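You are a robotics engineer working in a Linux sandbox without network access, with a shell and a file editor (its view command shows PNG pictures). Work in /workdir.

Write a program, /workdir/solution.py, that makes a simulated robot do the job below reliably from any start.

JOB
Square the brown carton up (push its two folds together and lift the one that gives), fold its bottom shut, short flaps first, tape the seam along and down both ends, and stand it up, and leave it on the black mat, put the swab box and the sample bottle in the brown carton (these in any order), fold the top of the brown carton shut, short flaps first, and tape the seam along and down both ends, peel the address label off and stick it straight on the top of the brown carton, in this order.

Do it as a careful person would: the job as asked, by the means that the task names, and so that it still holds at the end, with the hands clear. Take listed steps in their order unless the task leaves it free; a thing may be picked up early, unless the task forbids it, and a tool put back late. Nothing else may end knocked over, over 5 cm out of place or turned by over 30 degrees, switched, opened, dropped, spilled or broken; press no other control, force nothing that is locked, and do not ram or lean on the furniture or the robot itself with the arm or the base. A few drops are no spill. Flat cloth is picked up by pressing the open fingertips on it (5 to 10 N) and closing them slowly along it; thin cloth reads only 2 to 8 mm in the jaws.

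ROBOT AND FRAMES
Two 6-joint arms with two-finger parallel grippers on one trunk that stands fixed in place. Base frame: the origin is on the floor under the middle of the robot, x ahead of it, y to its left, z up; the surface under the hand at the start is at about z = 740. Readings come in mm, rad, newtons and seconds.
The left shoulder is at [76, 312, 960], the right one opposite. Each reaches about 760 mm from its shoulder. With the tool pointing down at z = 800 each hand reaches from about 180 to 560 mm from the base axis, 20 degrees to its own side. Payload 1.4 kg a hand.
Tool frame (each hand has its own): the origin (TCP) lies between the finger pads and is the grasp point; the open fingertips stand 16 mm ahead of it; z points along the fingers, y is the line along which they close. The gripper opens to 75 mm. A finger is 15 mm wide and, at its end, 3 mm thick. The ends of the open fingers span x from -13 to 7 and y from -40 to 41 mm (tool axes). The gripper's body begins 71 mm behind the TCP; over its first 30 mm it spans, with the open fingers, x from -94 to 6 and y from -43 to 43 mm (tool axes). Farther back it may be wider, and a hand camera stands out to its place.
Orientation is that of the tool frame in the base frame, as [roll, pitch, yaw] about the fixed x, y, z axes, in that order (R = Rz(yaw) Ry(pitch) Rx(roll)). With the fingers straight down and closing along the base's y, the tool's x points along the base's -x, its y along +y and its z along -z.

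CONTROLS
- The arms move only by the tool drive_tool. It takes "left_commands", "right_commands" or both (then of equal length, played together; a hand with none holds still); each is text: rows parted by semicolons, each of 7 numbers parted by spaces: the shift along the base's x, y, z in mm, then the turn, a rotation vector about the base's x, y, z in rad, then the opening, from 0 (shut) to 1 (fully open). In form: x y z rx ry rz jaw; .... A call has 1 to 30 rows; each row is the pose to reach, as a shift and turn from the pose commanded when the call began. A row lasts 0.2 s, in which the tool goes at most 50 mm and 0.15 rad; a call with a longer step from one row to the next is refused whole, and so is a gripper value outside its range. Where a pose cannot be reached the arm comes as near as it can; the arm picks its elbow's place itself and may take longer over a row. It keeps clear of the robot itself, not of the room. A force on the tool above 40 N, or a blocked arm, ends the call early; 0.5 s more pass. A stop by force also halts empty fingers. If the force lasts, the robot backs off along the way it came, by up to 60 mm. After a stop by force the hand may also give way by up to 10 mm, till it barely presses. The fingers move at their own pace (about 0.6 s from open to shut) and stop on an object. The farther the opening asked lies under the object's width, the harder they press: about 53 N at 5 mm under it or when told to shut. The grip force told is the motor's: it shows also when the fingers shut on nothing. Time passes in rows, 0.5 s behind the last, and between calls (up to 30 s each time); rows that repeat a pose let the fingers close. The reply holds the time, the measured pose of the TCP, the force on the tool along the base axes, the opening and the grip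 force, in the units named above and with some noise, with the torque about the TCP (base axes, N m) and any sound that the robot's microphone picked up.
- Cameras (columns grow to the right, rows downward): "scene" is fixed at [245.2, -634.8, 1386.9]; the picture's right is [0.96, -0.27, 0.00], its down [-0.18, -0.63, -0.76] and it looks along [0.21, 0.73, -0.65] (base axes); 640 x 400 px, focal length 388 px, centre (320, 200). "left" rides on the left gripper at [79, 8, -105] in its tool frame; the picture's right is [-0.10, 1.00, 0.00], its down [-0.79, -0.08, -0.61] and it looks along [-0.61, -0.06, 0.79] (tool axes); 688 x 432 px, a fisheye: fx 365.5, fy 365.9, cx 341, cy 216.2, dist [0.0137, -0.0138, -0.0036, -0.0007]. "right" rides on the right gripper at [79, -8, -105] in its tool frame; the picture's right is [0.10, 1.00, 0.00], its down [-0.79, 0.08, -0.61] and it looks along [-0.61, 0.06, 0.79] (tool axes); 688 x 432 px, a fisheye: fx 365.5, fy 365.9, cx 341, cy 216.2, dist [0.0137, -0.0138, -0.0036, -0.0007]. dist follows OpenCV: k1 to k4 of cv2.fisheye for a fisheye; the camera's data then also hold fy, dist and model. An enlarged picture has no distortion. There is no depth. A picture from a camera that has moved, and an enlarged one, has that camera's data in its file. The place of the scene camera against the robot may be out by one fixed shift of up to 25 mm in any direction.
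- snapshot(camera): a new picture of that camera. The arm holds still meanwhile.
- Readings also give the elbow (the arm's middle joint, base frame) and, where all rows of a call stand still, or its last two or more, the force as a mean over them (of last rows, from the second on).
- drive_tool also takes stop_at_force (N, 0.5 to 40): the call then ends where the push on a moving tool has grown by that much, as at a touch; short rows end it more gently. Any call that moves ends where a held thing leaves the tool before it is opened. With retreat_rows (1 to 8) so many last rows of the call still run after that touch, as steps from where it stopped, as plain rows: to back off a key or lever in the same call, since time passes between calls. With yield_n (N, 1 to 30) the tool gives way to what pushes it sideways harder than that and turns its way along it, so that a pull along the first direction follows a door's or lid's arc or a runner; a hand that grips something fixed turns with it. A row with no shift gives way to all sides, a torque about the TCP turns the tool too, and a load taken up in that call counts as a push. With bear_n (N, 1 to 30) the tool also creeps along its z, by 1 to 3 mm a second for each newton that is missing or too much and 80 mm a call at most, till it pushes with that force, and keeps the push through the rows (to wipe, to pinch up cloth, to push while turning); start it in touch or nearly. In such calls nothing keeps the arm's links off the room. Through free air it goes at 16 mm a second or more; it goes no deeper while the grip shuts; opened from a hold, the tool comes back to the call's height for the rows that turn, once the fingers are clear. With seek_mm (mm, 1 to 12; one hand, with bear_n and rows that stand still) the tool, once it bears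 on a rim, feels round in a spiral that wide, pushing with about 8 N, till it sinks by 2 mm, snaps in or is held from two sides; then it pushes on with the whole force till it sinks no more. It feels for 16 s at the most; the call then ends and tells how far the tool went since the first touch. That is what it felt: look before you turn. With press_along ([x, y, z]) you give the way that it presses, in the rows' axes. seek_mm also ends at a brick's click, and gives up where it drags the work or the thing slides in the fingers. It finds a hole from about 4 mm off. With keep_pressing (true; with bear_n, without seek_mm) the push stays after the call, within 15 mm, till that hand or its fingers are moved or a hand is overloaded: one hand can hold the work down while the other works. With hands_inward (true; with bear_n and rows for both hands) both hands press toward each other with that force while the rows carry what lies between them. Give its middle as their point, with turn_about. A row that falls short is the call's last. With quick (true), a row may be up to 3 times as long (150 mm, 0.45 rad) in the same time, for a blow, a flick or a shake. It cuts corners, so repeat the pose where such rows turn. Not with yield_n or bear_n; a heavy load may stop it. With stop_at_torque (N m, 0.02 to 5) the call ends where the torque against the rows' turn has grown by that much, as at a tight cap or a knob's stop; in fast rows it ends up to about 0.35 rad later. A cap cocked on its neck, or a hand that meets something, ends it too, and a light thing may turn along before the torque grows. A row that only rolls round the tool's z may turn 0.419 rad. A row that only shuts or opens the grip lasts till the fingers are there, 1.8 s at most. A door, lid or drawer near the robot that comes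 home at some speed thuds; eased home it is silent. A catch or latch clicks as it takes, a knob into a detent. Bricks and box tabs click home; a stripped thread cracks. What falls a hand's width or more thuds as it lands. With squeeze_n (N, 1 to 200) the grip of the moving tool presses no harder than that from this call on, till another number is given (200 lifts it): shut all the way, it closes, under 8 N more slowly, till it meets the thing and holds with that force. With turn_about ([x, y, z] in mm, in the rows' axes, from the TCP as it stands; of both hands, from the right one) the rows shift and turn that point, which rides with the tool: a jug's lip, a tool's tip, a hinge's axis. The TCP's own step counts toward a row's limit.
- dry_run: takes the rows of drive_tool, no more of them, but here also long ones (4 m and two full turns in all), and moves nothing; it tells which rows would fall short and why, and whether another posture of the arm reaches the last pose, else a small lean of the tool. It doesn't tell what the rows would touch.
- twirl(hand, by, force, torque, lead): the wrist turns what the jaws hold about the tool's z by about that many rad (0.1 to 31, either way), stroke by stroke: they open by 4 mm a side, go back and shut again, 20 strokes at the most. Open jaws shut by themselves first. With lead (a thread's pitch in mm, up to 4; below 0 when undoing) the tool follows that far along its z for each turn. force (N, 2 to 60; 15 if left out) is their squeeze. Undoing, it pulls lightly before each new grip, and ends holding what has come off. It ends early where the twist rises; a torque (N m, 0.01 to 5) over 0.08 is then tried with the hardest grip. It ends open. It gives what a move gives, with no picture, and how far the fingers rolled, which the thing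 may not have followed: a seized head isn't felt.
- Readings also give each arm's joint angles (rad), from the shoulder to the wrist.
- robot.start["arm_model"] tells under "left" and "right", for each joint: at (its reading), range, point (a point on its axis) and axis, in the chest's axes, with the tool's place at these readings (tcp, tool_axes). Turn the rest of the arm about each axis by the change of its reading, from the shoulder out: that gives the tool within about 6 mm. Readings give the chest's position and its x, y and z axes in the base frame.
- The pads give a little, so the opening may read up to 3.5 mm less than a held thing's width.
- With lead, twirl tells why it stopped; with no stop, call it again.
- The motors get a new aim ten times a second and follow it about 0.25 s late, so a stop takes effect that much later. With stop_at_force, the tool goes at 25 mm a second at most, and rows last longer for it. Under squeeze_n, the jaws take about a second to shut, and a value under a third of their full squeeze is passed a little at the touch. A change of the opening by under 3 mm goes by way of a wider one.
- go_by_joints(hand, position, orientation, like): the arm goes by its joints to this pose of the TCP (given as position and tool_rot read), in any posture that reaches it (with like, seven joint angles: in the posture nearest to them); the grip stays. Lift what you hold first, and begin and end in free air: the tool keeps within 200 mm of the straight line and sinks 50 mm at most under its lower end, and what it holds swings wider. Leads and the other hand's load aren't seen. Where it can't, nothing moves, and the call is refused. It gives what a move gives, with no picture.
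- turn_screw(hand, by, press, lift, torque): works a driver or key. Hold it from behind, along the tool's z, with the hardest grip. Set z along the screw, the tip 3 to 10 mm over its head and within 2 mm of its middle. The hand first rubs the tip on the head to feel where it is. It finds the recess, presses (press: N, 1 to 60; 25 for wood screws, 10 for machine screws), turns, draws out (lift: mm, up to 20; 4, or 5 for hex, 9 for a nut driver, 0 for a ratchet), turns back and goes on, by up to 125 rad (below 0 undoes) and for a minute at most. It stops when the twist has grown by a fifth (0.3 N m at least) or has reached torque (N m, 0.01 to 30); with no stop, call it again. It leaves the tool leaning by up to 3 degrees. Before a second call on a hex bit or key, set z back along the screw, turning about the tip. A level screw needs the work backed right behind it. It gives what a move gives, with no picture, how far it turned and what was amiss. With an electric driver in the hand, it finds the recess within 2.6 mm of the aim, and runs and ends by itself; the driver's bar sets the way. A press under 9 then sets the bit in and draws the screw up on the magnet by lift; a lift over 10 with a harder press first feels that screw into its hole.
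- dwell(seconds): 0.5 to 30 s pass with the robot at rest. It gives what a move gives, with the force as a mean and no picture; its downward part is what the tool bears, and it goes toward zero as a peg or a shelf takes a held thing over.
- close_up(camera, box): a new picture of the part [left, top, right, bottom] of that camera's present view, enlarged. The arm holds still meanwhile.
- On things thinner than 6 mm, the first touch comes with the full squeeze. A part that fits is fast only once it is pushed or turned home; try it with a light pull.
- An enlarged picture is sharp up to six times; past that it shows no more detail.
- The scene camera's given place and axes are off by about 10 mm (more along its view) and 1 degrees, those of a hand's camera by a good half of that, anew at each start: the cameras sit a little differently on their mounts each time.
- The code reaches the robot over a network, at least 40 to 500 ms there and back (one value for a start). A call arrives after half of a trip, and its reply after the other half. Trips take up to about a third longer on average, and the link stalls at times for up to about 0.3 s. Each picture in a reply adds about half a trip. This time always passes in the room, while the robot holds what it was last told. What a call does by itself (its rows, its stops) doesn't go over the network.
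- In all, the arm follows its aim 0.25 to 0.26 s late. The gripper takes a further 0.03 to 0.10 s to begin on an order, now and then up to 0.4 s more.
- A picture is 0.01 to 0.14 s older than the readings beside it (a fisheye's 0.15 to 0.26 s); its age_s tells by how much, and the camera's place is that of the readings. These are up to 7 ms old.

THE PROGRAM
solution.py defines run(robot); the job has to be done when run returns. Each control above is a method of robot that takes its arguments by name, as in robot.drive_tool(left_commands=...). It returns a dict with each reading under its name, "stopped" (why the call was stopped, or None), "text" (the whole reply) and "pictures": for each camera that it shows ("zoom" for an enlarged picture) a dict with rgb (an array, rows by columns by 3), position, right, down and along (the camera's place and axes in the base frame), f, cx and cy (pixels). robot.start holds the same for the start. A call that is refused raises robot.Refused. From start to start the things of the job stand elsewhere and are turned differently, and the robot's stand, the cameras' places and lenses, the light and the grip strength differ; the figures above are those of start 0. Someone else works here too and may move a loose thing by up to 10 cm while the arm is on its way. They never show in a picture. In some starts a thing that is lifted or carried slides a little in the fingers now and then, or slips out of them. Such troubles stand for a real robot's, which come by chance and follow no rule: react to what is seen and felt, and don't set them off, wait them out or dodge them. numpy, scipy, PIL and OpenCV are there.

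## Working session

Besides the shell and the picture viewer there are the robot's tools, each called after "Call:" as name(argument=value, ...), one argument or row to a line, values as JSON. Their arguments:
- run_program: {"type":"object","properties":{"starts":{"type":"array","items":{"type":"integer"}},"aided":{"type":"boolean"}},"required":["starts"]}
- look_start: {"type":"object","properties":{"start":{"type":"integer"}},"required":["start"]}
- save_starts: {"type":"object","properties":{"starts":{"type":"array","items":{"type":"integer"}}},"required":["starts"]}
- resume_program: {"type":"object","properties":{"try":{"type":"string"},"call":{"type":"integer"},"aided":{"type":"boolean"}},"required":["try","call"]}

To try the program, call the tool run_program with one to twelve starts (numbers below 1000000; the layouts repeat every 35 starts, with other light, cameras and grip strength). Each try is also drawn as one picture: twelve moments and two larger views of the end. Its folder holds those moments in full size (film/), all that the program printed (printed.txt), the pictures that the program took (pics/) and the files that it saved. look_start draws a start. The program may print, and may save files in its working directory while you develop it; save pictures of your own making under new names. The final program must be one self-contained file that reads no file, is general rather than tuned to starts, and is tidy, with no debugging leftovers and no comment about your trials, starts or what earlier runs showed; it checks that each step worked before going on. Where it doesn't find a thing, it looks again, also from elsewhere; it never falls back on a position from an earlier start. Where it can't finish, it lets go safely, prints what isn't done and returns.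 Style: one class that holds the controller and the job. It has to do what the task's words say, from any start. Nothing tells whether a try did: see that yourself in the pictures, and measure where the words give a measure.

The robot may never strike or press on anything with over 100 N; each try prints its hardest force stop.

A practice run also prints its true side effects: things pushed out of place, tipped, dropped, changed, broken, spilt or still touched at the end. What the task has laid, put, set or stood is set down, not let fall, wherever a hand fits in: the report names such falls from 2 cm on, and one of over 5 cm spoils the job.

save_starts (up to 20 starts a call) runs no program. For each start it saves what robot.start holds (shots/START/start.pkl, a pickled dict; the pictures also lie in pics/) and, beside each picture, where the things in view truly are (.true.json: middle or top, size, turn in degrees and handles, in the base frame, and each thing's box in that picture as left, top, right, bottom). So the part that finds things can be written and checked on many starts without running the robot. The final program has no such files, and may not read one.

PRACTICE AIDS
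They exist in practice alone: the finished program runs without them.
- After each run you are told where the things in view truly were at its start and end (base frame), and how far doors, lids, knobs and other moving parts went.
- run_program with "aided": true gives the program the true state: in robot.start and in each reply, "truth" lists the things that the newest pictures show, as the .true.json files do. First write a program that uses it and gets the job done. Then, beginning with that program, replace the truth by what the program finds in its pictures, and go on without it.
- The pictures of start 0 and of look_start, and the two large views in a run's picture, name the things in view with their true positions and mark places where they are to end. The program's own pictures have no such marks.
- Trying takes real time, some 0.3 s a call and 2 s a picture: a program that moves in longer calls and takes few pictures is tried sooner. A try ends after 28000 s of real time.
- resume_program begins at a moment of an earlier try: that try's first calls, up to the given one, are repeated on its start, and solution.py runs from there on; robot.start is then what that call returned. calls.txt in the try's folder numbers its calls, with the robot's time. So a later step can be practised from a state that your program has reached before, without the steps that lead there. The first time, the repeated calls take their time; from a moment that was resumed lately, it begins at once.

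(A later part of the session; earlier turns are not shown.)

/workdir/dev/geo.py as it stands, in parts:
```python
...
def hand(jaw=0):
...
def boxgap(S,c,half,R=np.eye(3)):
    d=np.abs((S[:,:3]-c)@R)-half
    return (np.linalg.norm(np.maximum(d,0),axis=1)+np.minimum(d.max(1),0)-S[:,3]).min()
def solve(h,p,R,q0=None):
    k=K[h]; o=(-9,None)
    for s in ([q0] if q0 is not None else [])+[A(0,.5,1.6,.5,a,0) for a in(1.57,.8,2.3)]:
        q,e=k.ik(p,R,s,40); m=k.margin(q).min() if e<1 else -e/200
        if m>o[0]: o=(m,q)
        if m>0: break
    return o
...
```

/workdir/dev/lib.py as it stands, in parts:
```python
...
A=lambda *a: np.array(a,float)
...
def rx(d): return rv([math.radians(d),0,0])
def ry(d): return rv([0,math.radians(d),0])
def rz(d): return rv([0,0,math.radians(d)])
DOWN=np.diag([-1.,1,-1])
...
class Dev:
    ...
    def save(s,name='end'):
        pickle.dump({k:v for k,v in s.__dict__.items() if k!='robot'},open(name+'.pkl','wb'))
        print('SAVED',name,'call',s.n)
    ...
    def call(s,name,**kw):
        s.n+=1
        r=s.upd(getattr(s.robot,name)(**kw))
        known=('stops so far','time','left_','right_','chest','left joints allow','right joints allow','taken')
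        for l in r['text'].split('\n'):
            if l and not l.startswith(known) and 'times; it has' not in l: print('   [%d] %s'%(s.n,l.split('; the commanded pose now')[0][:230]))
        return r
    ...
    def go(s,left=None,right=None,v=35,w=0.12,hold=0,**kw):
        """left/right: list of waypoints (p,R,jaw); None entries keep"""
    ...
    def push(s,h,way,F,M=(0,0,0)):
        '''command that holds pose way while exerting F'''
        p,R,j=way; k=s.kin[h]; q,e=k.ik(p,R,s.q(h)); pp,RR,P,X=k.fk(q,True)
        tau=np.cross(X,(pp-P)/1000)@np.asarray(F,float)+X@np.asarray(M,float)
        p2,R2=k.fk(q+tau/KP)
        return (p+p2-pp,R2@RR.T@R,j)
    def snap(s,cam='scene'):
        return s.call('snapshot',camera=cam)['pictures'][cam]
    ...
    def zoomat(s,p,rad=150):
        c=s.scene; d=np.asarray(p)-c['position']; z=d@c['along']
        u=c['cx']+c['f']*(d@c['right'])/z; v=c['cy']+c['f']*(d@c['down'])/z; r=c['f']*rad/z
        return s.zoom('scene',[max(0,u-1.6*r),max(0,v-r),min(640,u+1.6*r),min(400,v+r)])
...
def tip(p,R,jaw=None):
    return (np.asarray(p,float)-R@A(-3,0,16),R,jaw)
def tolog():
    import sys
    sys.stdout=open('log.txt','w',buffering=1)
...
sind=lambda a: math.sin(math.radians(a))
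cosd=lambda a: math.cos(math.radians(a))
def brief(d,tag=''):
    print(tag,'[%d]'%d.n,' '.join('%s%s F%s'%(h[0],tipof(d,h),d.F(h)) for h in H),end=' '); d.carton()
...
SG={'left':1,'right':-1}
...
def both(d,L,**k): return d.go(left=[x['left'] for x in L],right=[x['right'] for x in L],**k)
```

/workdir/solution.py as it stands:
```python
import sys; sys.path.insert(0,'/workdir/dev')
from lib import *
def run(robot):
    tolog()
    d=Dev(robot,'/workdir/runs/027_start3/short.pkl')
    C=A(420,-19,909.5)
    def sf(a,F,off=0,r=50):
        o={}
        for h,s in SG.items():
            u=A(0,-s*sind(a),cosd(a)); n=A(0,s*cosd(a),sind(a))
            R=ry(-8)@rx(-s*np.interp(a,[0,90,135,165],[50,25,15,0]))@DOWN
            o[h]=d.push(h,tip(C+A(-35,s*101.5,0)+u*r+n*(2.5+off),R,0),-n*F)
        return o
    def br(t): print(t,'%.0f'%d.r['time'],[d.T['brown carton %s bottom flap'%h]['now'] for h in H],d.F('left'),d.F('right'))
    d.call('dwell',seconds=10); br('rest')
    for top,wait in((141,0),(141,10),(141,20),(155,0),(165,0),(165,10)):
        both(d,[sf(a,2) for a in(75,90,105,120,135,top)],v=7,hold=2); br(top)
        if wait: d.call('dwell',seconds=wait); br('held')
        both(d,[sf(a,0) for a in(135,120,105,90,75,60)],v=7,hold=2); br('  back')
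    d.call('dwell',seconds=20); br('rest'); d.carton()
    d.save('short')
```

Call:
resume_program(
  try="runs/027_start3",
  call=57,
  aided=true,
)

```text
start 3: the program ran to its end; ended at 258 s after 17 calls; force stops 0; side effects: none; picture: runs/029_start3/film.png
truly, at the start (base frame, mm): brown carton middle [380.0, 70.0, 744.0], turned -90.0 degrees; black mat top [385.0, 0.0, 742.0], turned -90.0 degrees; swab box middle [307.0, 259.0, 760.0], turned 50.0 degrees; brown carton inside top [335.0, 70.0, 815.0], turned -90.0 degrees; sample bottle middle [425.0, 329.0, 777.0], turned 29.0 degrees; address label middle [540.0, 275.0, 815.0], turned -90.0 degrees; brown carton back bottom flap middle [294.0, -70.0, 753.0], turned to 0.0 degrees (shut 90.0, open 0.0); brown carton front bottom flap middle [294.0, 70.0, 744.0], turned to 0.0 degrees (shut 90.0, open 0.0); brown carton right bottom flap middle [298.0, -100.0, 746.0], turned to -0.0 degrees (shut 90.0, open 0.0); brown carton left bottom flap middle [298.0, 100.0, 750.0], turned to 0.0 degrees (shut 90.0, open 0.0); brown carton back wall middle [380.0, -70.0, 753.0], turned to 178.0 degrees (shut 90.0, open 0.0); brown carton right wall middle [380.0, -100.0, 746.0], turned to 2.0 degrees (shut 90.0, open 0.0); brown carton left wall middle [380.0, 100.0, 750.0], turned to 2.0 degrees (shut 90.0, open 0.0); brown carton back top flap middle [466.0, -70.0, 753.0], turned to 0.0 degrees (shut 90.0, open 0.0); brown carton left top flap middle [462.0, 100.0, 750.0], turned to 0.0 degrees (shut 90.0, open 0.0); brown carton right top flap middle [462.0, -100.0, 746.0], turned to -0.0 degrees (shut 90.0, open 0.0)
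truly, at the end (base frame, mm): brown carton middle [348.0, -17.0, 863.0], turned -89.0 degrees; swab box middle [307.0, 261.0, 760.0], turned 49.0 degrees; sample bottle middle [425.0, 329.0, 777.0], turned 29.0 degrees; address label middle [540.0, 275.0, 815.0], turned -90.0 degrees; brown carton left bottom flap middle [418.0, 47.0, 906.0], turned to 97.3 degrees (shut 90.0, open 0.0); brown carton right bottom flap middle [422.0, -86.0, 905.0], turned to 98.2 degrees (shut 90.0, open 0.0); brown carton front bottom flap middle [348.0, -17.0, 950.0], turned to 0.2 degrees (shut 90.0, open 0.0); brown carton left wall middle [419.0, 82.0, 863.0], turned to 87.4 degrees (shut 90.0, open 0.0); brown carton right wall middle [421.0, -121.0, 863.0], turned to 87.4 degrees (shut 90.0, open 0.0); brown carton back bottom flap middle [492.0, -22.0, 950.0], turned to 0.0 degrees (shut 90.0, open 0.0); brown carton back wall middle [492.0, -22.0, 863.0], turned to 92.6 degrees (shut 90.0, open 0.0); brown carton left top flap middle [419.0, 82.0, 781.0], turned to 1.1 degrees (shut 90.0, open 0.0); brown carton right top flap middle [421.0, -121.0, 781.0], turned to 0.3 degrees (shut 90.0, open 0.0); brown carton front top flap middle [351.0, -17.0, 777.0], turned to 4.3 degrees (shut 90.0, open 0.0); brown carton back top flap middle [492.0, -22.0, 777.0], turned to -0.1 degrees (shut 90.0, open 0.0); red tape gun middle [414.0, -296.0, 769.0], turned 10.0 degrees
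truly, parts that move: brown carton back bottom flap turns from 90 (shut) to 0 (open) degrees: 0 at the start, 0 to 0 on the way, 0 at the end; brown carton front bottom flap turns from 90 (shut) to 0 (open) degrees: 0 at the start, 0 to 0.2 on the way, 0.2 at the end; brown carton right bottom flap turns from 90 (shut) to 0 (open) degrees: -0 at the start, -0 to 161.6 on the way, 98.2 at the end; brown carton left bottom flap turns from 90 (shut) to 0 (open) degrees: 0 at the start, 0 to 160 on the way, 97.3 at the end; brown carton back wall turns from 90 (shut) to 0 (open) degrees: 178 at the start, 91.7 to 178 on the way, 92.6 at the end; brown carton right wall turns from 90 (shut) to 0 (open) degrees: 2 at the start, 2 to 88.3 on the way, 87.4 at the end; brown carton left wall turns from 90 (shut) to 0 (open) degrees: 2 at the start, 2 to 88.3 on the way, 87.4 at the end; brown carton back top flap turns from 90 (shut) to 0 (open) degrees: 0 at the start, -0.2 to 0 on the way, -0.1 at the end
```

```bash
cd /workdir; W=250 C=3 S=.8 K=1 ./last
```

```text
/workdir/runs/029_start3
rest 149 [74.5, 76.2] [ 1.5 -0.1  0.2] [ 0.9  0.5 -0.7]
141 152 [139.1, 140.0] [ 0.7 -1.8  2.8] [-0.2  1.5  1.7]
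  back 156 [78.2, 79.1] [ 3.6 -1.4  0.3] [2.2 0.8 1. ]
141 160 [139.7, 140.5] [ 1.  -1.6  1.7] [-1.7  0.4  1.9]
held 170 [139.8, 140.4] [ 0.1 -0.7  2.5] [-1.   0.6  1.6]
  back 174 [84.5, 83.8] [ 2.1 -0.3 -0.9] [-0.5 -0.2 -0.5]
141 177 [139.2, 139.8] [-0.7 -0.1  0.9] [-0.9 -0.4  1.2]
held 198 [139.2, 139.7] [-0.8 -1.3  2. ] [-0.7  0.4  1.4]
  back 202 [84.5, 83.8] [ 1.3 -1.4 -0.2] [ 1.5  0.  -0.4]
155 206 [151.2, 152.6] [0.1 0.3 2.2] [-2.4  1.1 -0.3]
  back 210 [87.8, 87.7] [ 1.4 -0.9  0.8] [0.9 1.4 0.2]
165 214 [159.5, 161.3] [ 0.4 -1.9  1.4] [-1.5  0.7  0.6]
  back 218 [91.9, 92.2] [ 2.6 -1.4  0.4] [ 0.7  1.  -0.6]
165 222 [160.0, 161.6] [-2.6  0.4  0.7] [0.3 1.3 1.8]
held 233 [160.0, 161.6] [-1.5 -0.3  1.1] [0.  1.2 1.2]
  back 237 [97.3, 98.2] [ 2.  -0.7  1. ] [1.7 0.3 0.8]
rest 258 [97.3, 98.2] [ 0.3  0.3 -0.4] [ 0.5  0.2 -0.1]
 carton ([348.0, -17.0, 863.0], -89.0, 90, '') BBF=0 BTF=0 BW=92 FBF=0 FTF=4 LBF=97 LTF=1 LW=87 RBF=98 RTF=0 RW=87
SAVED short call 74
```

```bash
cd /workdir
sed -e 's#027_start3/short#029_start3/short#; s#A(420.5,-19,913)#A(420,-19.5,914.5)#' runs/028_start3/solution.py > solution.py
```

```text
(no output)
```

Call:
resume_program(
  try="runs/029_start3",
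  call=74,
  aided=true,
)

```text
start 3: the program ran to its end; ended at 288 s after 10 calls; force stops 0; side effects: none; picture: runs/030_start3/film.png
truly, at the start (base frame, mm): brown carton middle [380.0, 70.0, 744.0], turned -90.0 degrees; black mat top [385.0, 0.0, 742.0], turned -90.0 degrees; swab box middle [307.0, 259.0, 760.0], turned 50.0 degrees; brown carton inside top [335.0, 70.0, 815.0], turned -90.0 degrees; sample bottle middle [425.0, 329.0, 777.0], turned 29.0 degrees; address label middle [540.0, 275.0, 815.0], turned -90.0 degrees; brown carton back bottom flap middle [294.0, -70.0, 753.0], turned to 0.0 degrees (shut 90.0, open 0.0); brown carton front bottom flap middle [294.0, 70.0, 744.0], turned to 0.0 degrees (shut 90.0, open 0.0); brown carton right bottom flap middle [298.0, -100.0, 746.0], turned to -0.0 degrees (shut 90.0, open 0.0); brown carton left bottom flap middle [298.0, 100.0, 750.0], turned to 0.0 degrees (shut 90.0, open 0.0); brown carton back wall middle [380.0, -70.0, 753.0], turned to 178.0 degrees (shut 90.0, open 0.0); brown carton right wall middle [380.0, -100.0, 746.0], turned to 2.0 degrees (shut 90.0, open 0.0); brown carton left wall middle [380.0, 100.0, 750.0], turned to 2.0 degrees (shut 90.0, open 0.0); brown carton back top flap middle [466.0, -70.0, 753.0], turned to 0.0 degrees (shut 90.0, open 0.0); brown carton left top flap middle [462.0, 100.0, 750.0], turned to 0.0 degrees (shut 90.0, open 0.0); brown carton right top flap middle [462.0, -100.0, 746.0], turned to -0.0 degrees (shut 90.0, open 0.0)
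truly, at the end (base frame, mm): brown carton middle [275.0, 1.0, 863.0], turned -99.0 degrees; swab box middle [307.0, 261.0, 760.0], turned 49.0 degrees; brown carton inside top [345.0, -10.0, 908.0], turned -99.0 degrees; sample bottle middle [425.0, 329.0, 777.0], turned 29.0 degrees; address label middle [540.0, 275.0, 815.0], turned -90.0 degrees; brown carton front bottom flap middle [298.0, -3.0, 940.0], turned to 42.4 degrees (shut 90.0, open 0.0); brown carton back bottom flap middle [407.0, -27.0, 949.0], turned to 13.2 degrees (shut 90.0, open 0.0); brown carton right bottom flap middle [336.0, -80.0, 905.0], turned to 97.7 degrees (shut 90.0, open 0.0); brown carton left bottom flap middle [354.0, 52.0, 906.0], turned to 97.0 degrees (shut 90.0, open 0.0); brown carton back wall middle [415.0, -28.0, 863.0], turned to 92.8 degrees (shut 90.0, open 0.0); brown carton right wall middle [329.0, -114.0, 863.0], turned to 87.2 degrees (shut 90.0, open 0.0); brown carton left wall middle [361.0, 87.0, 863.0], turned to 87.2 degrees (shut 90.0, open 0.0); brown carton back top flap middle [416.0, -28.0, 777.0], turned to -1.3 degrees (shut 90.0, open 0.0); brown carton front top flap middle [278.0, 0.0, 777.0], turned to 5.3 degrees (shut 90.0, open 0.0); brown carton right top flap middle [329.0, -114.0, 781.0], turned to 0.3 degrees (shut 90.0, open 0.0); brown carton left top flap middle [361.0, 86.0, 781.0], turned to 1.1 degrees (shut 90.0, open 0.0)
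truly, parts that move: brown carton back bottom flap turns from 90 (shut) to 0 (open) degrees: 0 at the start, 0 to 32 on the way, 13.2 at the end; brown carton front bottom flap turns from 90 (shut) to 0 (open) degrees: 0 at the start, 0 to 55.2 on the way, 42.4 at the end; brown carton right bottom flap turns from 90 (shut) to 0 (open) degrees: -0 at the start, -0 to 161.6 on the way, 97.7 at the end; brown carton left bottom flap turns from 90 (shut) to 0 (open) degrees: 0 at the start, 0 to 160.1 on the way, 97 at the end; brown carton back wall turns from 90 (shut) to 0 (open) degrees: 178 at the start, 91.7 to 178 on the way, 92.8 at the end; brown carton right wall turns from 90 (shut) to 0 (open) degrees: 2 at the start, 2 to 88.3 on the way, 87.2 at the end; brown carton left wall turns from 90 (shut) to 0 (open) degrees: 2 at the start, 2 to 88.3 on the way, 87.2 at the end; brown carton back top flap turns from 90 (shut) to 0 (open) degrees: 0 at the start, -2 to 0 on the way, -1.3 at the end
```

```bash
cd /workdir; W=250 C=3 S=.8 K=1 ./last
```

```text
/workdir/runs/030_start3
 [76] l[338.7 -17.  967.2] F[-2.3  1.3 -0.5] r[500.6 -19.3 969. ] F[7.  2.  1.9]  carton ([339.0, -15.0, 863.0], -90.0, 90, '') BBF=1 BTF=0 BW=92 FBF=0 FTF=4 LBF=97 LTF=1 LW=87 RBF=97 RTF=0 RW=87
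15 [77] l[353.9 -16.7 968.1] F[-5.5  2.2  0.2] r[484.4 -20.9 967. ] F[ 2.8 -0.1 -1.4]  carton ([339.0, -15.0, 863.0], -92.0, 90, '') BBF=13 BTF=0 BW=92 FBF=12 FTF=4 LBF=97 LTF=1 LW=87 RBF=97 RTF=0 RW=87
30 [78] l[366.2 -17.2 964. ] F[-6.8  1.7  2.6] r[475.1 -21.3 963.5] F[ 7.2 -0.5  1.7]  carton ([340.0, -15.0, 863.0], -92.0, 90, '') BBF=22 BTF=0 BW=92 FBF=24 FTF=4 LBF=97 LTF=1 LW=87 RBF=97 RTF=0 RW=87
60 [79] l[386.9 -17.9 944.1] F[-5.9  0.5  3.4] r[464.6 -19.9 952. ] F[ 7.9 -1.   6.5]  carton ([336.0, -15.0, 863.0], -92.0, 90, '') BBF=32 BTF=-2 BW=92 FBF=55 FTF=7 LBF=97 LTF=1 LW=87 RBF=97 RTF=0 RW=87
90 [80] l[396.4 -14.4 908.5] F[-0.7  0.2  1.5] r[437.1 -23.3 910.9] F[-0.7 -0.8 -0.1]  carton ([277.0, -1.0, 863.0], -99.0, 90, '') BBF=14 BTF=-1 BW=92 FBF=42 FTF=5 LBF=97 LTF=1 LW=87 RBF=97 RTF=0 RW=87
8N [81] l[393.4 -10.9 904.7] F[ 2.3 -2.6  5. ] r[436.1 -28.8 902.8] F[ 0.8 -0.4  0.7]  carton ([275.0, 0.0, 863.0], -99.0, 90, '') BBF=13 BTF=-1 BW=92 FBF=43 FTF=5 LBF=97 LTF=1 LW=87 RBF=97 RTF=0 RW=87
SAVED long call 82
back [83] l[354.9 -18.7 968.9] F[ 1.4 -0.3 -0.5] r[484.1 -19.7 969.9] F[-3.5 -0.5 -1.2]  carton ([275.0, 1.0, 863.0], -99.0, 90, '') BBF=13 BTF=-1 BW=92 FBF=42 FTF=5 LBF=97 LTF=1 LW=87 RBF=97 RTF=0 RW=87
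 [84] l[354.7 -18.6 968.9] F[ 0.3 -0.4  0.4] r[484.4 -19.9 970. ] F[-1.8  0.2  0.4]  carton ([275.0, 1.0, 863.0], -99.0, 90, '') BBF=13 BTF=-1 BW=92 FBF=42 FTF=5 LBF=97 LTF=1 LW=87 RBF=97 RTF=0 RW=87
SAVED creased call 84
```

```bash
cd /workdir; cat >> dev/geo.py <<'E'
H0=hand(0)
def touch(hinge,out,a,r,R,L=70,W=98):
    """tip position for pressing a flap folded in by a deg: shifts outward until the hand just clears the flap"""
    u=-out*sind(a)+Z*cosd(a); n=out*cosd(a)+Z*sind(a); B=np.c_[u,n,np.cross(u,n)]
    for off in np.arange(0,60,.5):
        t=hinge+u*r+n*off; p=t-R@A(1.5,0,16)
        S=np.c_[p+H0[:,:3]@R.T,H0[:,3]]
        if boxgap(S,hinge+u*L/2,A(L/2,1.75,W),B)>=0: break
    return p,off
E
cat > dev/s4.py <<'E'
from geo import *
import itertools
CASES=[(A(380,0,913),(335,50)),(A(462,-130,913),(535,-150)),(A(415,20,913),(485,50))]
for h,side in(('right',1),('left',1),('left',-1),('right',-1)):
  res=[]
  for pf,tf,sp in itertools.product((0,10,20,30) if side>0 else (30,45,60),(0,15,30,45,60),(0,)):
    m=9; R=ry(-pf)@rx(-SG[h]*tf)@DOWN@rz(sp); offs=[]
    for C,M in CASES:
      for dz in(0,-70):
        for a in(0,20,40,60,90):
            p,off=touch(C+A(side*71.5,0,dz),A(side,0,0),a,42,R)
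            if len(offs)<5: offs.append(float(off))
            m=min(m,solve(h,p,R)[0])
    if m>.05: res.append((sum(offs),round(m,2),pf,tf,sp,offs))
  print(h,side)
  for r in sorted(res)[:5]: print(r)
E
cd dev; time python3 s4.py
```

```text
right 1
(40.0, np.float64(0.13), 10, 45, 0, [15.0, 8.0, 7.0, 6.0, 4.0])
(43.5, np.float64(0.25), 10, 60, 0, [16.0, 9.0, 7.5, 6.5, 4.5])
(46.0, np.float64(0.15), 20, 15, 0, [19.5, 10.0, 7.0, 6.0, 3.5])
(48.5, np.float64(0.47), 20, 30, 0, [20.5, 10.0, 7.5, 6.5, 4.0])
(49.5, np.float64(0.55), 20, 45, 0, [21.0, 10.0, 7.5, 6.5, 4.5])
left 1
(69.0, np.float64(0.62), 30, 60, 0, [30.5, 16.0, 9.0, 7.5, 6.0])
left -1
(19.0, np.float64(0.5), 45, 0, 0, [5.5, 3.5, 2.0, 2.5, 5.5])
(19.5, np.float64(0.59), 60, 0, 0, [4.0, 2.5, 2.5, 4.0, 6.5])
(20.5, np.float64(0.75), 45, 15, 0, [5.5, 4.0, 2.5, 3.0, 5.5])
(21.5, np.float64(0.55), 60, 15, 0, [4.5, 3.0, 3.0, 4.5, 6.5])
(24.0, np.float64(0.38), 60, 30, 0, [5.0, 3.5, 3.5, 5.0, 7.0])
right -1
(19.0, np.float64(0.73), 45, 0, 0, [5.5, 3.5, 2.0, 2.5, 5.5])
(19.5, np.float64(0.48), 60, 0, 0, [4.0, 2.5, 2.5, 4.0, 6.5])
(20.5, np.float64(0.6), 45, 15, 0, [5.5, 4.0, 2.5, 3.0, 5.5])
(21.5, np.float64(0.35), 60, 15, 0, [4.5, 3.0, 3.0, 4.5, 6.5])
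(24.0, np.float64(0.3), 60, 30, 0, [5.0, 3.5, 3.5, 5.0, 7.0])
real	0m11.704s
user	0m11.742s
sys	0m0.108s
```

```bash
cd /workdir; cat > solution.py <<'E'
import sys; sys.path.insert(0,'/workdir/dev')
from geo import *
def run(robot):
    tolog()
    d=Dev(robot,'/workdir/runs/029_start3/short.pkl')
    C=A(420,-19.5,914.5)
    RS={'right':ry(-15)@rx(35)@DOWN,'left':ry(-45)@rx(-20)@DOWN}
    def lf(a,F,off=0,r=42):
        o={}
        for h,side in(('left',-1),('right',1)):
            n=A(side*cosd(a),0,sind(a))
            p,_=touch(C+A(side*71.5,0,0),A(side,0,0),a,r,RS[h])
            o[h]=d.push(h,(p+n*off,RS[h],0),-n*F)
        return o
    d.go(left=[tip(C+A(-35,70,95),ry(-20)@rx(-30)@DOWN),tip(C+A(-95,60,95),RS['left']),lf(0,0,20)['left']],right=[tip(C+A(-35,-70,95),ry(-15)@rx(35)@DOWN),tip(C+A(105,0,90),RS['right']),lf(0,0,18)['right']])
    both(d,[lf(0,0)],v=6); brief(d)
    for a in (20,40,60,75,90):
        both(d,[lf(a-10,7),lf(a,7)],v=7,hold=2); brief(d,a)
    d.call('dwell',seconds=6); brief(d); d.save('long')
    both(d,[lf(a,0,3) for a in(75,60,45,35)],v=7,hold=2); brief(d,'back')
    o=lf(35,0,3)
    d.go(right=[(o['right'][0]+A(0,0,45),None,0),(A(400,-200,980),ry(-15)@DOWN,1)],left=[(o['left'][0]+A(-10,20,45),None,0)]); brief(d)
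    RH=rz(-90)@ry(-45)@DOWN
    d.go(left=[tip(C+A(0,70,70),RH,.9)],hold=2); brief(d); d.snap('left')
    d.go(left=[tip(C+A(0,70,3),RH,.9),d.push('left',tip(C+A(0,70,3),RH,.9),(0,0,-18))],v=8,hold=2); brief(d); d.zoomat(C,150)
    d.save('held')
E
```

```text
(no output)
```

Call:
resume_program(
  try="runs/029_start3",
  call=74,
  aided=true,
)

```text
start 3: the program ran to its end; ended at 293 s after 14 calls; force stops 0; side effects: lab carton back is still touched; lab carton left is still touched; lab carton left bottom is still touched; lab carton front bottom is still touched; picture: runs/031_start3/film.png
truly, at the start (base frame, mm): brown carton middle [380.0, 70.0, 744.0], turned -90.0 degrees; black mat top [385.0, 0.0, 742.0], turned -90.0 degrees; swab box middle [307.0, 259.0, 760.0], turned 50.0 degrees; brown carton inside top [335.0, 70.0, 815.0], turned -90.0 degrees; sample bottle middle [425.0, 329.0, 777.0], turned 29.0 degrees; address label middle [540.0, 275.0, 815.0], turned -90.0 degrees; brown carton back bottom flap middle [294.0, -70.0, 753.0], turned to 0.0 degrees (shut 90.0, open 0.0); brown carton front bottom flap middle [294.0, 70.0, 744.0], turned to 0.0 degrees (shut 90.0, open 0.0); brown carton right bottom flap middle [298.0, -100.0, 746.0], turned to -0.0 degrees (shut 90.0, open 0.0); brown carton left bottom flap middle [298.0, 100.0, 750.0], turned to 0.0 degrees (shut 90.0, open 0.0); brown carton back wall middle [380.0, -70.0, 753.0], turned to 178.0 degrees (shut 90.0, open 0.0); brown carton right wall middle [380.0, -100.0, 746.0], turned to 2.0 degrees (shut 90.0, open 0.0); brown carton left wall middle [380.0, 100.0, 750.0], turned to 2.0 degrees (shut 90.0, open 0.0); brown carton back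 top flap middle [466.0, -70.0, 753.0], turned to 0.0 degrees (shut 90.0, open 0.0); brown carton left top flap middle [462.0, 100.0, 750.0], turned to 0.0 degrees (shut 90.0, open 0.0); brown carton right top flap middle [462.0, -100.0, 746.0], turned to -0.0 degrees (shut 90.0, open 0.0)
truly, at the end (base frame, mm): brown carton middle [280.0, 32.0, 862.0], turned -117.0 degrees; swab box middle [307.0, 261.0, 760.0], turned 49.0 degrees; brown carton inside top [343.0, 0.0, 907.0], turned -117.0 degrees; sample bottle middle [425.0, 329.0, 777.0], turned 29.0 degrees; address label middle [540.0, 275.0, 815.0], turned -90.0 degrees; brown carton left bottom flap middle [374.0, 59.0, 902.0], turned to 101.8 degrees (shut 90.0, open 0.0); brown carton left wall middle [390.0, 90.0, 862.0], turned to 90.0 degrees (shut 90.0, open 0.0); brown carton back bottom flap middle [403.0, -32.0, 950.0], turned to 5.4 degrees (shut 90.0, open 0.0); brown carton front bottom flap middle [311.0, 16.0, 912.0], turned to 91.0 degrees (shut 90.0, open 0.0); brown carton back wall middle [407.0, -34.0, 863.0], turned to 90.0 degrees (shut 90.0, open 0.0); brown carton left top flap middle [391.0, 89.0, 780.0], turned to 1.1 degrees (shut 90.0, open 0.0); brown carton right bottom flap middle [312.0, -60.0, 903.0], turned to 99.7 degrees (shut 90.0, open 0.0); brown carton back top flap middle [409.0, -34.0, 777.0], turned to -0.9 degrees (shut 90.0, open 0.0); brown carton right wall middle [297.0, -91.0, 863.0], turned to 90.0 degrees (shut 90.0, open 0.0); brown carton front top flap middle [288.0, 28.0, 776.0], turned to 13.6 degrees (shut 90.0, open 0.0); red tape gun middle [414.0, -296.0, 769.0], turned 10.0 degrees
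truly, parts that move: brown carton back bottom flap turns from 90 (shut) to 0 (open) degrees: 0 at the start, 0 to 23.1 on the way, 5.4 at the end; brown carton front bottom flap turns from 90 (shut) to 0 (open) degrees: 0 at the start, 0 to 91 on the way, 91 at the end; brown carton right bottom flap turns from 90 (shut) to 0 (open) degrees: -0 at the start, -0 to 99.7 on the way, 99.7 at the end; brown carton left bottom flap turns from 90 (shut) to 0 (open) degrees: 0 at the start, 0 to 101.8 on the way, 101.8 at the end; brown carton back wall turns from 90 (shut) to 0 (open) degrees: 178 at the start, 90 to 178 on the way, 90 at the end; brown carton right wall turns from 90 (shut) to 0 (open) degrees: 2 at the start, 2 to 90 on the way, 90 at the end; brown carton left wall turns from 90 (shut) to 0 (open) degrees: 2 at the start, 2 to 90 on the way, 90 at the end; brown carton back top flap turns from 90 (shut) to 0 (open) degrees: 0 at the start, -5.1 to 0 on the way, -0.9 at the end
```

```bash
cd /workdir; W=250 C=3 S=.8 K=2 ./last
```

```text
/workdir/runs/031_start3
 [76] l[343.5 -16.4 957.9] F[-1.6  1.4 -0.4] r[513.7 -19.3 956. ] F[5.  2.4 1.6]  carton ([348.0, -17.0, 863.0], -89.0, 90, '') BBF=0 BTF=0 BW=92 FBF=0 FTF=4 LBF=97 LTF=1 LW=87 RBF=98 RTF=0 RW=87
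20 [77] l[362.7 -14.4 957.9] F[-6.9  2.6  2. ] r[487.3 -22.6 952.9] F[ 6.   0.  -1.3]  carton ([346.0, -15.0, 863.0], -92.0, 90, '') BBF=15 BTF=0 BW=92 FBF=16 FTF=4 LBF=97 LTF=1 LW=87 RBF=98 RTF=0 RW=87
40 [78] l[376.4 -14.7 949.3] F[-6.2  0.8  4.5] r[482.4 -22.3 950.9] F[ 8.3 -1.4  5.6]  carton ([343.0, -15.0, 863.0], -92.0, 90, '') BBF=18 BTF=-1 BW=92 FBF=36 FTF=6 LBF=97 LTF=1 LW=87 RBF=98 RTF=0 RW=87
60 [79] l[384.4 -14.9 939.1] F[-4.4  0.1  6.5] r[479.3 -21.3 946.2] F[ 7.1 -2.4 10.4]  carton ([342.0, -14.0, 863.0], -92.0, 90, '') BBF=21 BTF=-2 BW=92 FBF=54 FTF=7 LBF=97 LTF=1 LW=87 RBF=98 RTF=0 RW=87
75 [80] l[386.8 -15.3 928.2] F[-3.4  0.2  7.3] r[478.5 -19.3 938.5] F[ 6.5 -2.6 10.9]  carton ([339.0, -14.0, 863.0], -92.0, 90, '') BBF=23 BTF=-5 BW=92 FBF=70 FTF=9 LBF=97 LTF=1 LW=87 RBF=97 RTF=0 RW=87
90 [81] l[384.8 -15.2 915.9] F[-1.4 -0.2  5.7] r[473.1 -20.3 922.2] F[5.5 0.1 6.8]  carton ([325.0, -14.0, 860.0], -92.0, 88, '') BBF=20 BTF=-1 BW=92 FBF=87 FTF=18 LBF=97 LTF=1 LW=87 RBF=97 RTF=0 RW=87
 [82] l[384.8 -13.7 914.5] F[-0.6 -0.2  4.1] r[461.8 -25.6 915.8] F[ 1.4 -1.3  3.7]  carton ([310.0, -10.0, 859.0], -97.0, 88, '') BBF=14 BTF=-1 BW=92 FBF=90 FTF=18 LBF=97 LTF=1 LW=87 RBF=97 RTF=0 RW=87
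SAVED long call 82
back [83] l[370.5 -18.1 955.1] F[ 1.2 -1.4  0. ] r[481.3 -19.  956.1] F[-3.  -0.6 -0.7]  carton ([300.0, -3.0, 863.0], -100.0, 90, '') BBF=9 BTF=0 BW=92 FBF=49 FTF=8 LBF=97 LTF=1 LW=87 RBF=97 RTF=0 RW=87
 [84] l[359.6   2.  997.2] F[-0.3 -0.4 -0.7] r[ 408.1 -199.7  965.5] F[4.9 2.1 0.5]  carton ([298.0, -3.0, 863.0], -103.0, 90, '') BBF=9 BTF~0 BW=92 FBF=49 FTF=8 LBF=97 LTF=1 LW=87 RBF=97 RTF=0 RW=87
 [85] l[417.5  53.4 983.1] F[-2.   0.9 -1.4] r[ 406.8 -200.3  964.9] F[1.9 0.4 0.4]  carton ([302.0, 0.0, 863.0], -105.0, 90, '') BBF=8 BTF=0 BW=92 FBF=49 FTF~8 LBF=97 LTF=1 LW=87 RBF=97 RTF=0 RW=87
 [87] l[417.2  58.8 908.3] F[ 2.3 -1.1 12.7] r[ 406.7 -200.3  964.8] F[1.4 1.  0.3]  carton ([280.0, 32.0, 862.0], -117.0, 89, '') BBF=5 BTF=0 BW=90 FBF=91 FTF=13 LBF=101 LTF=1 LW=90 RBF=99 RTF=0 RW=90
SAVED held call 88
```

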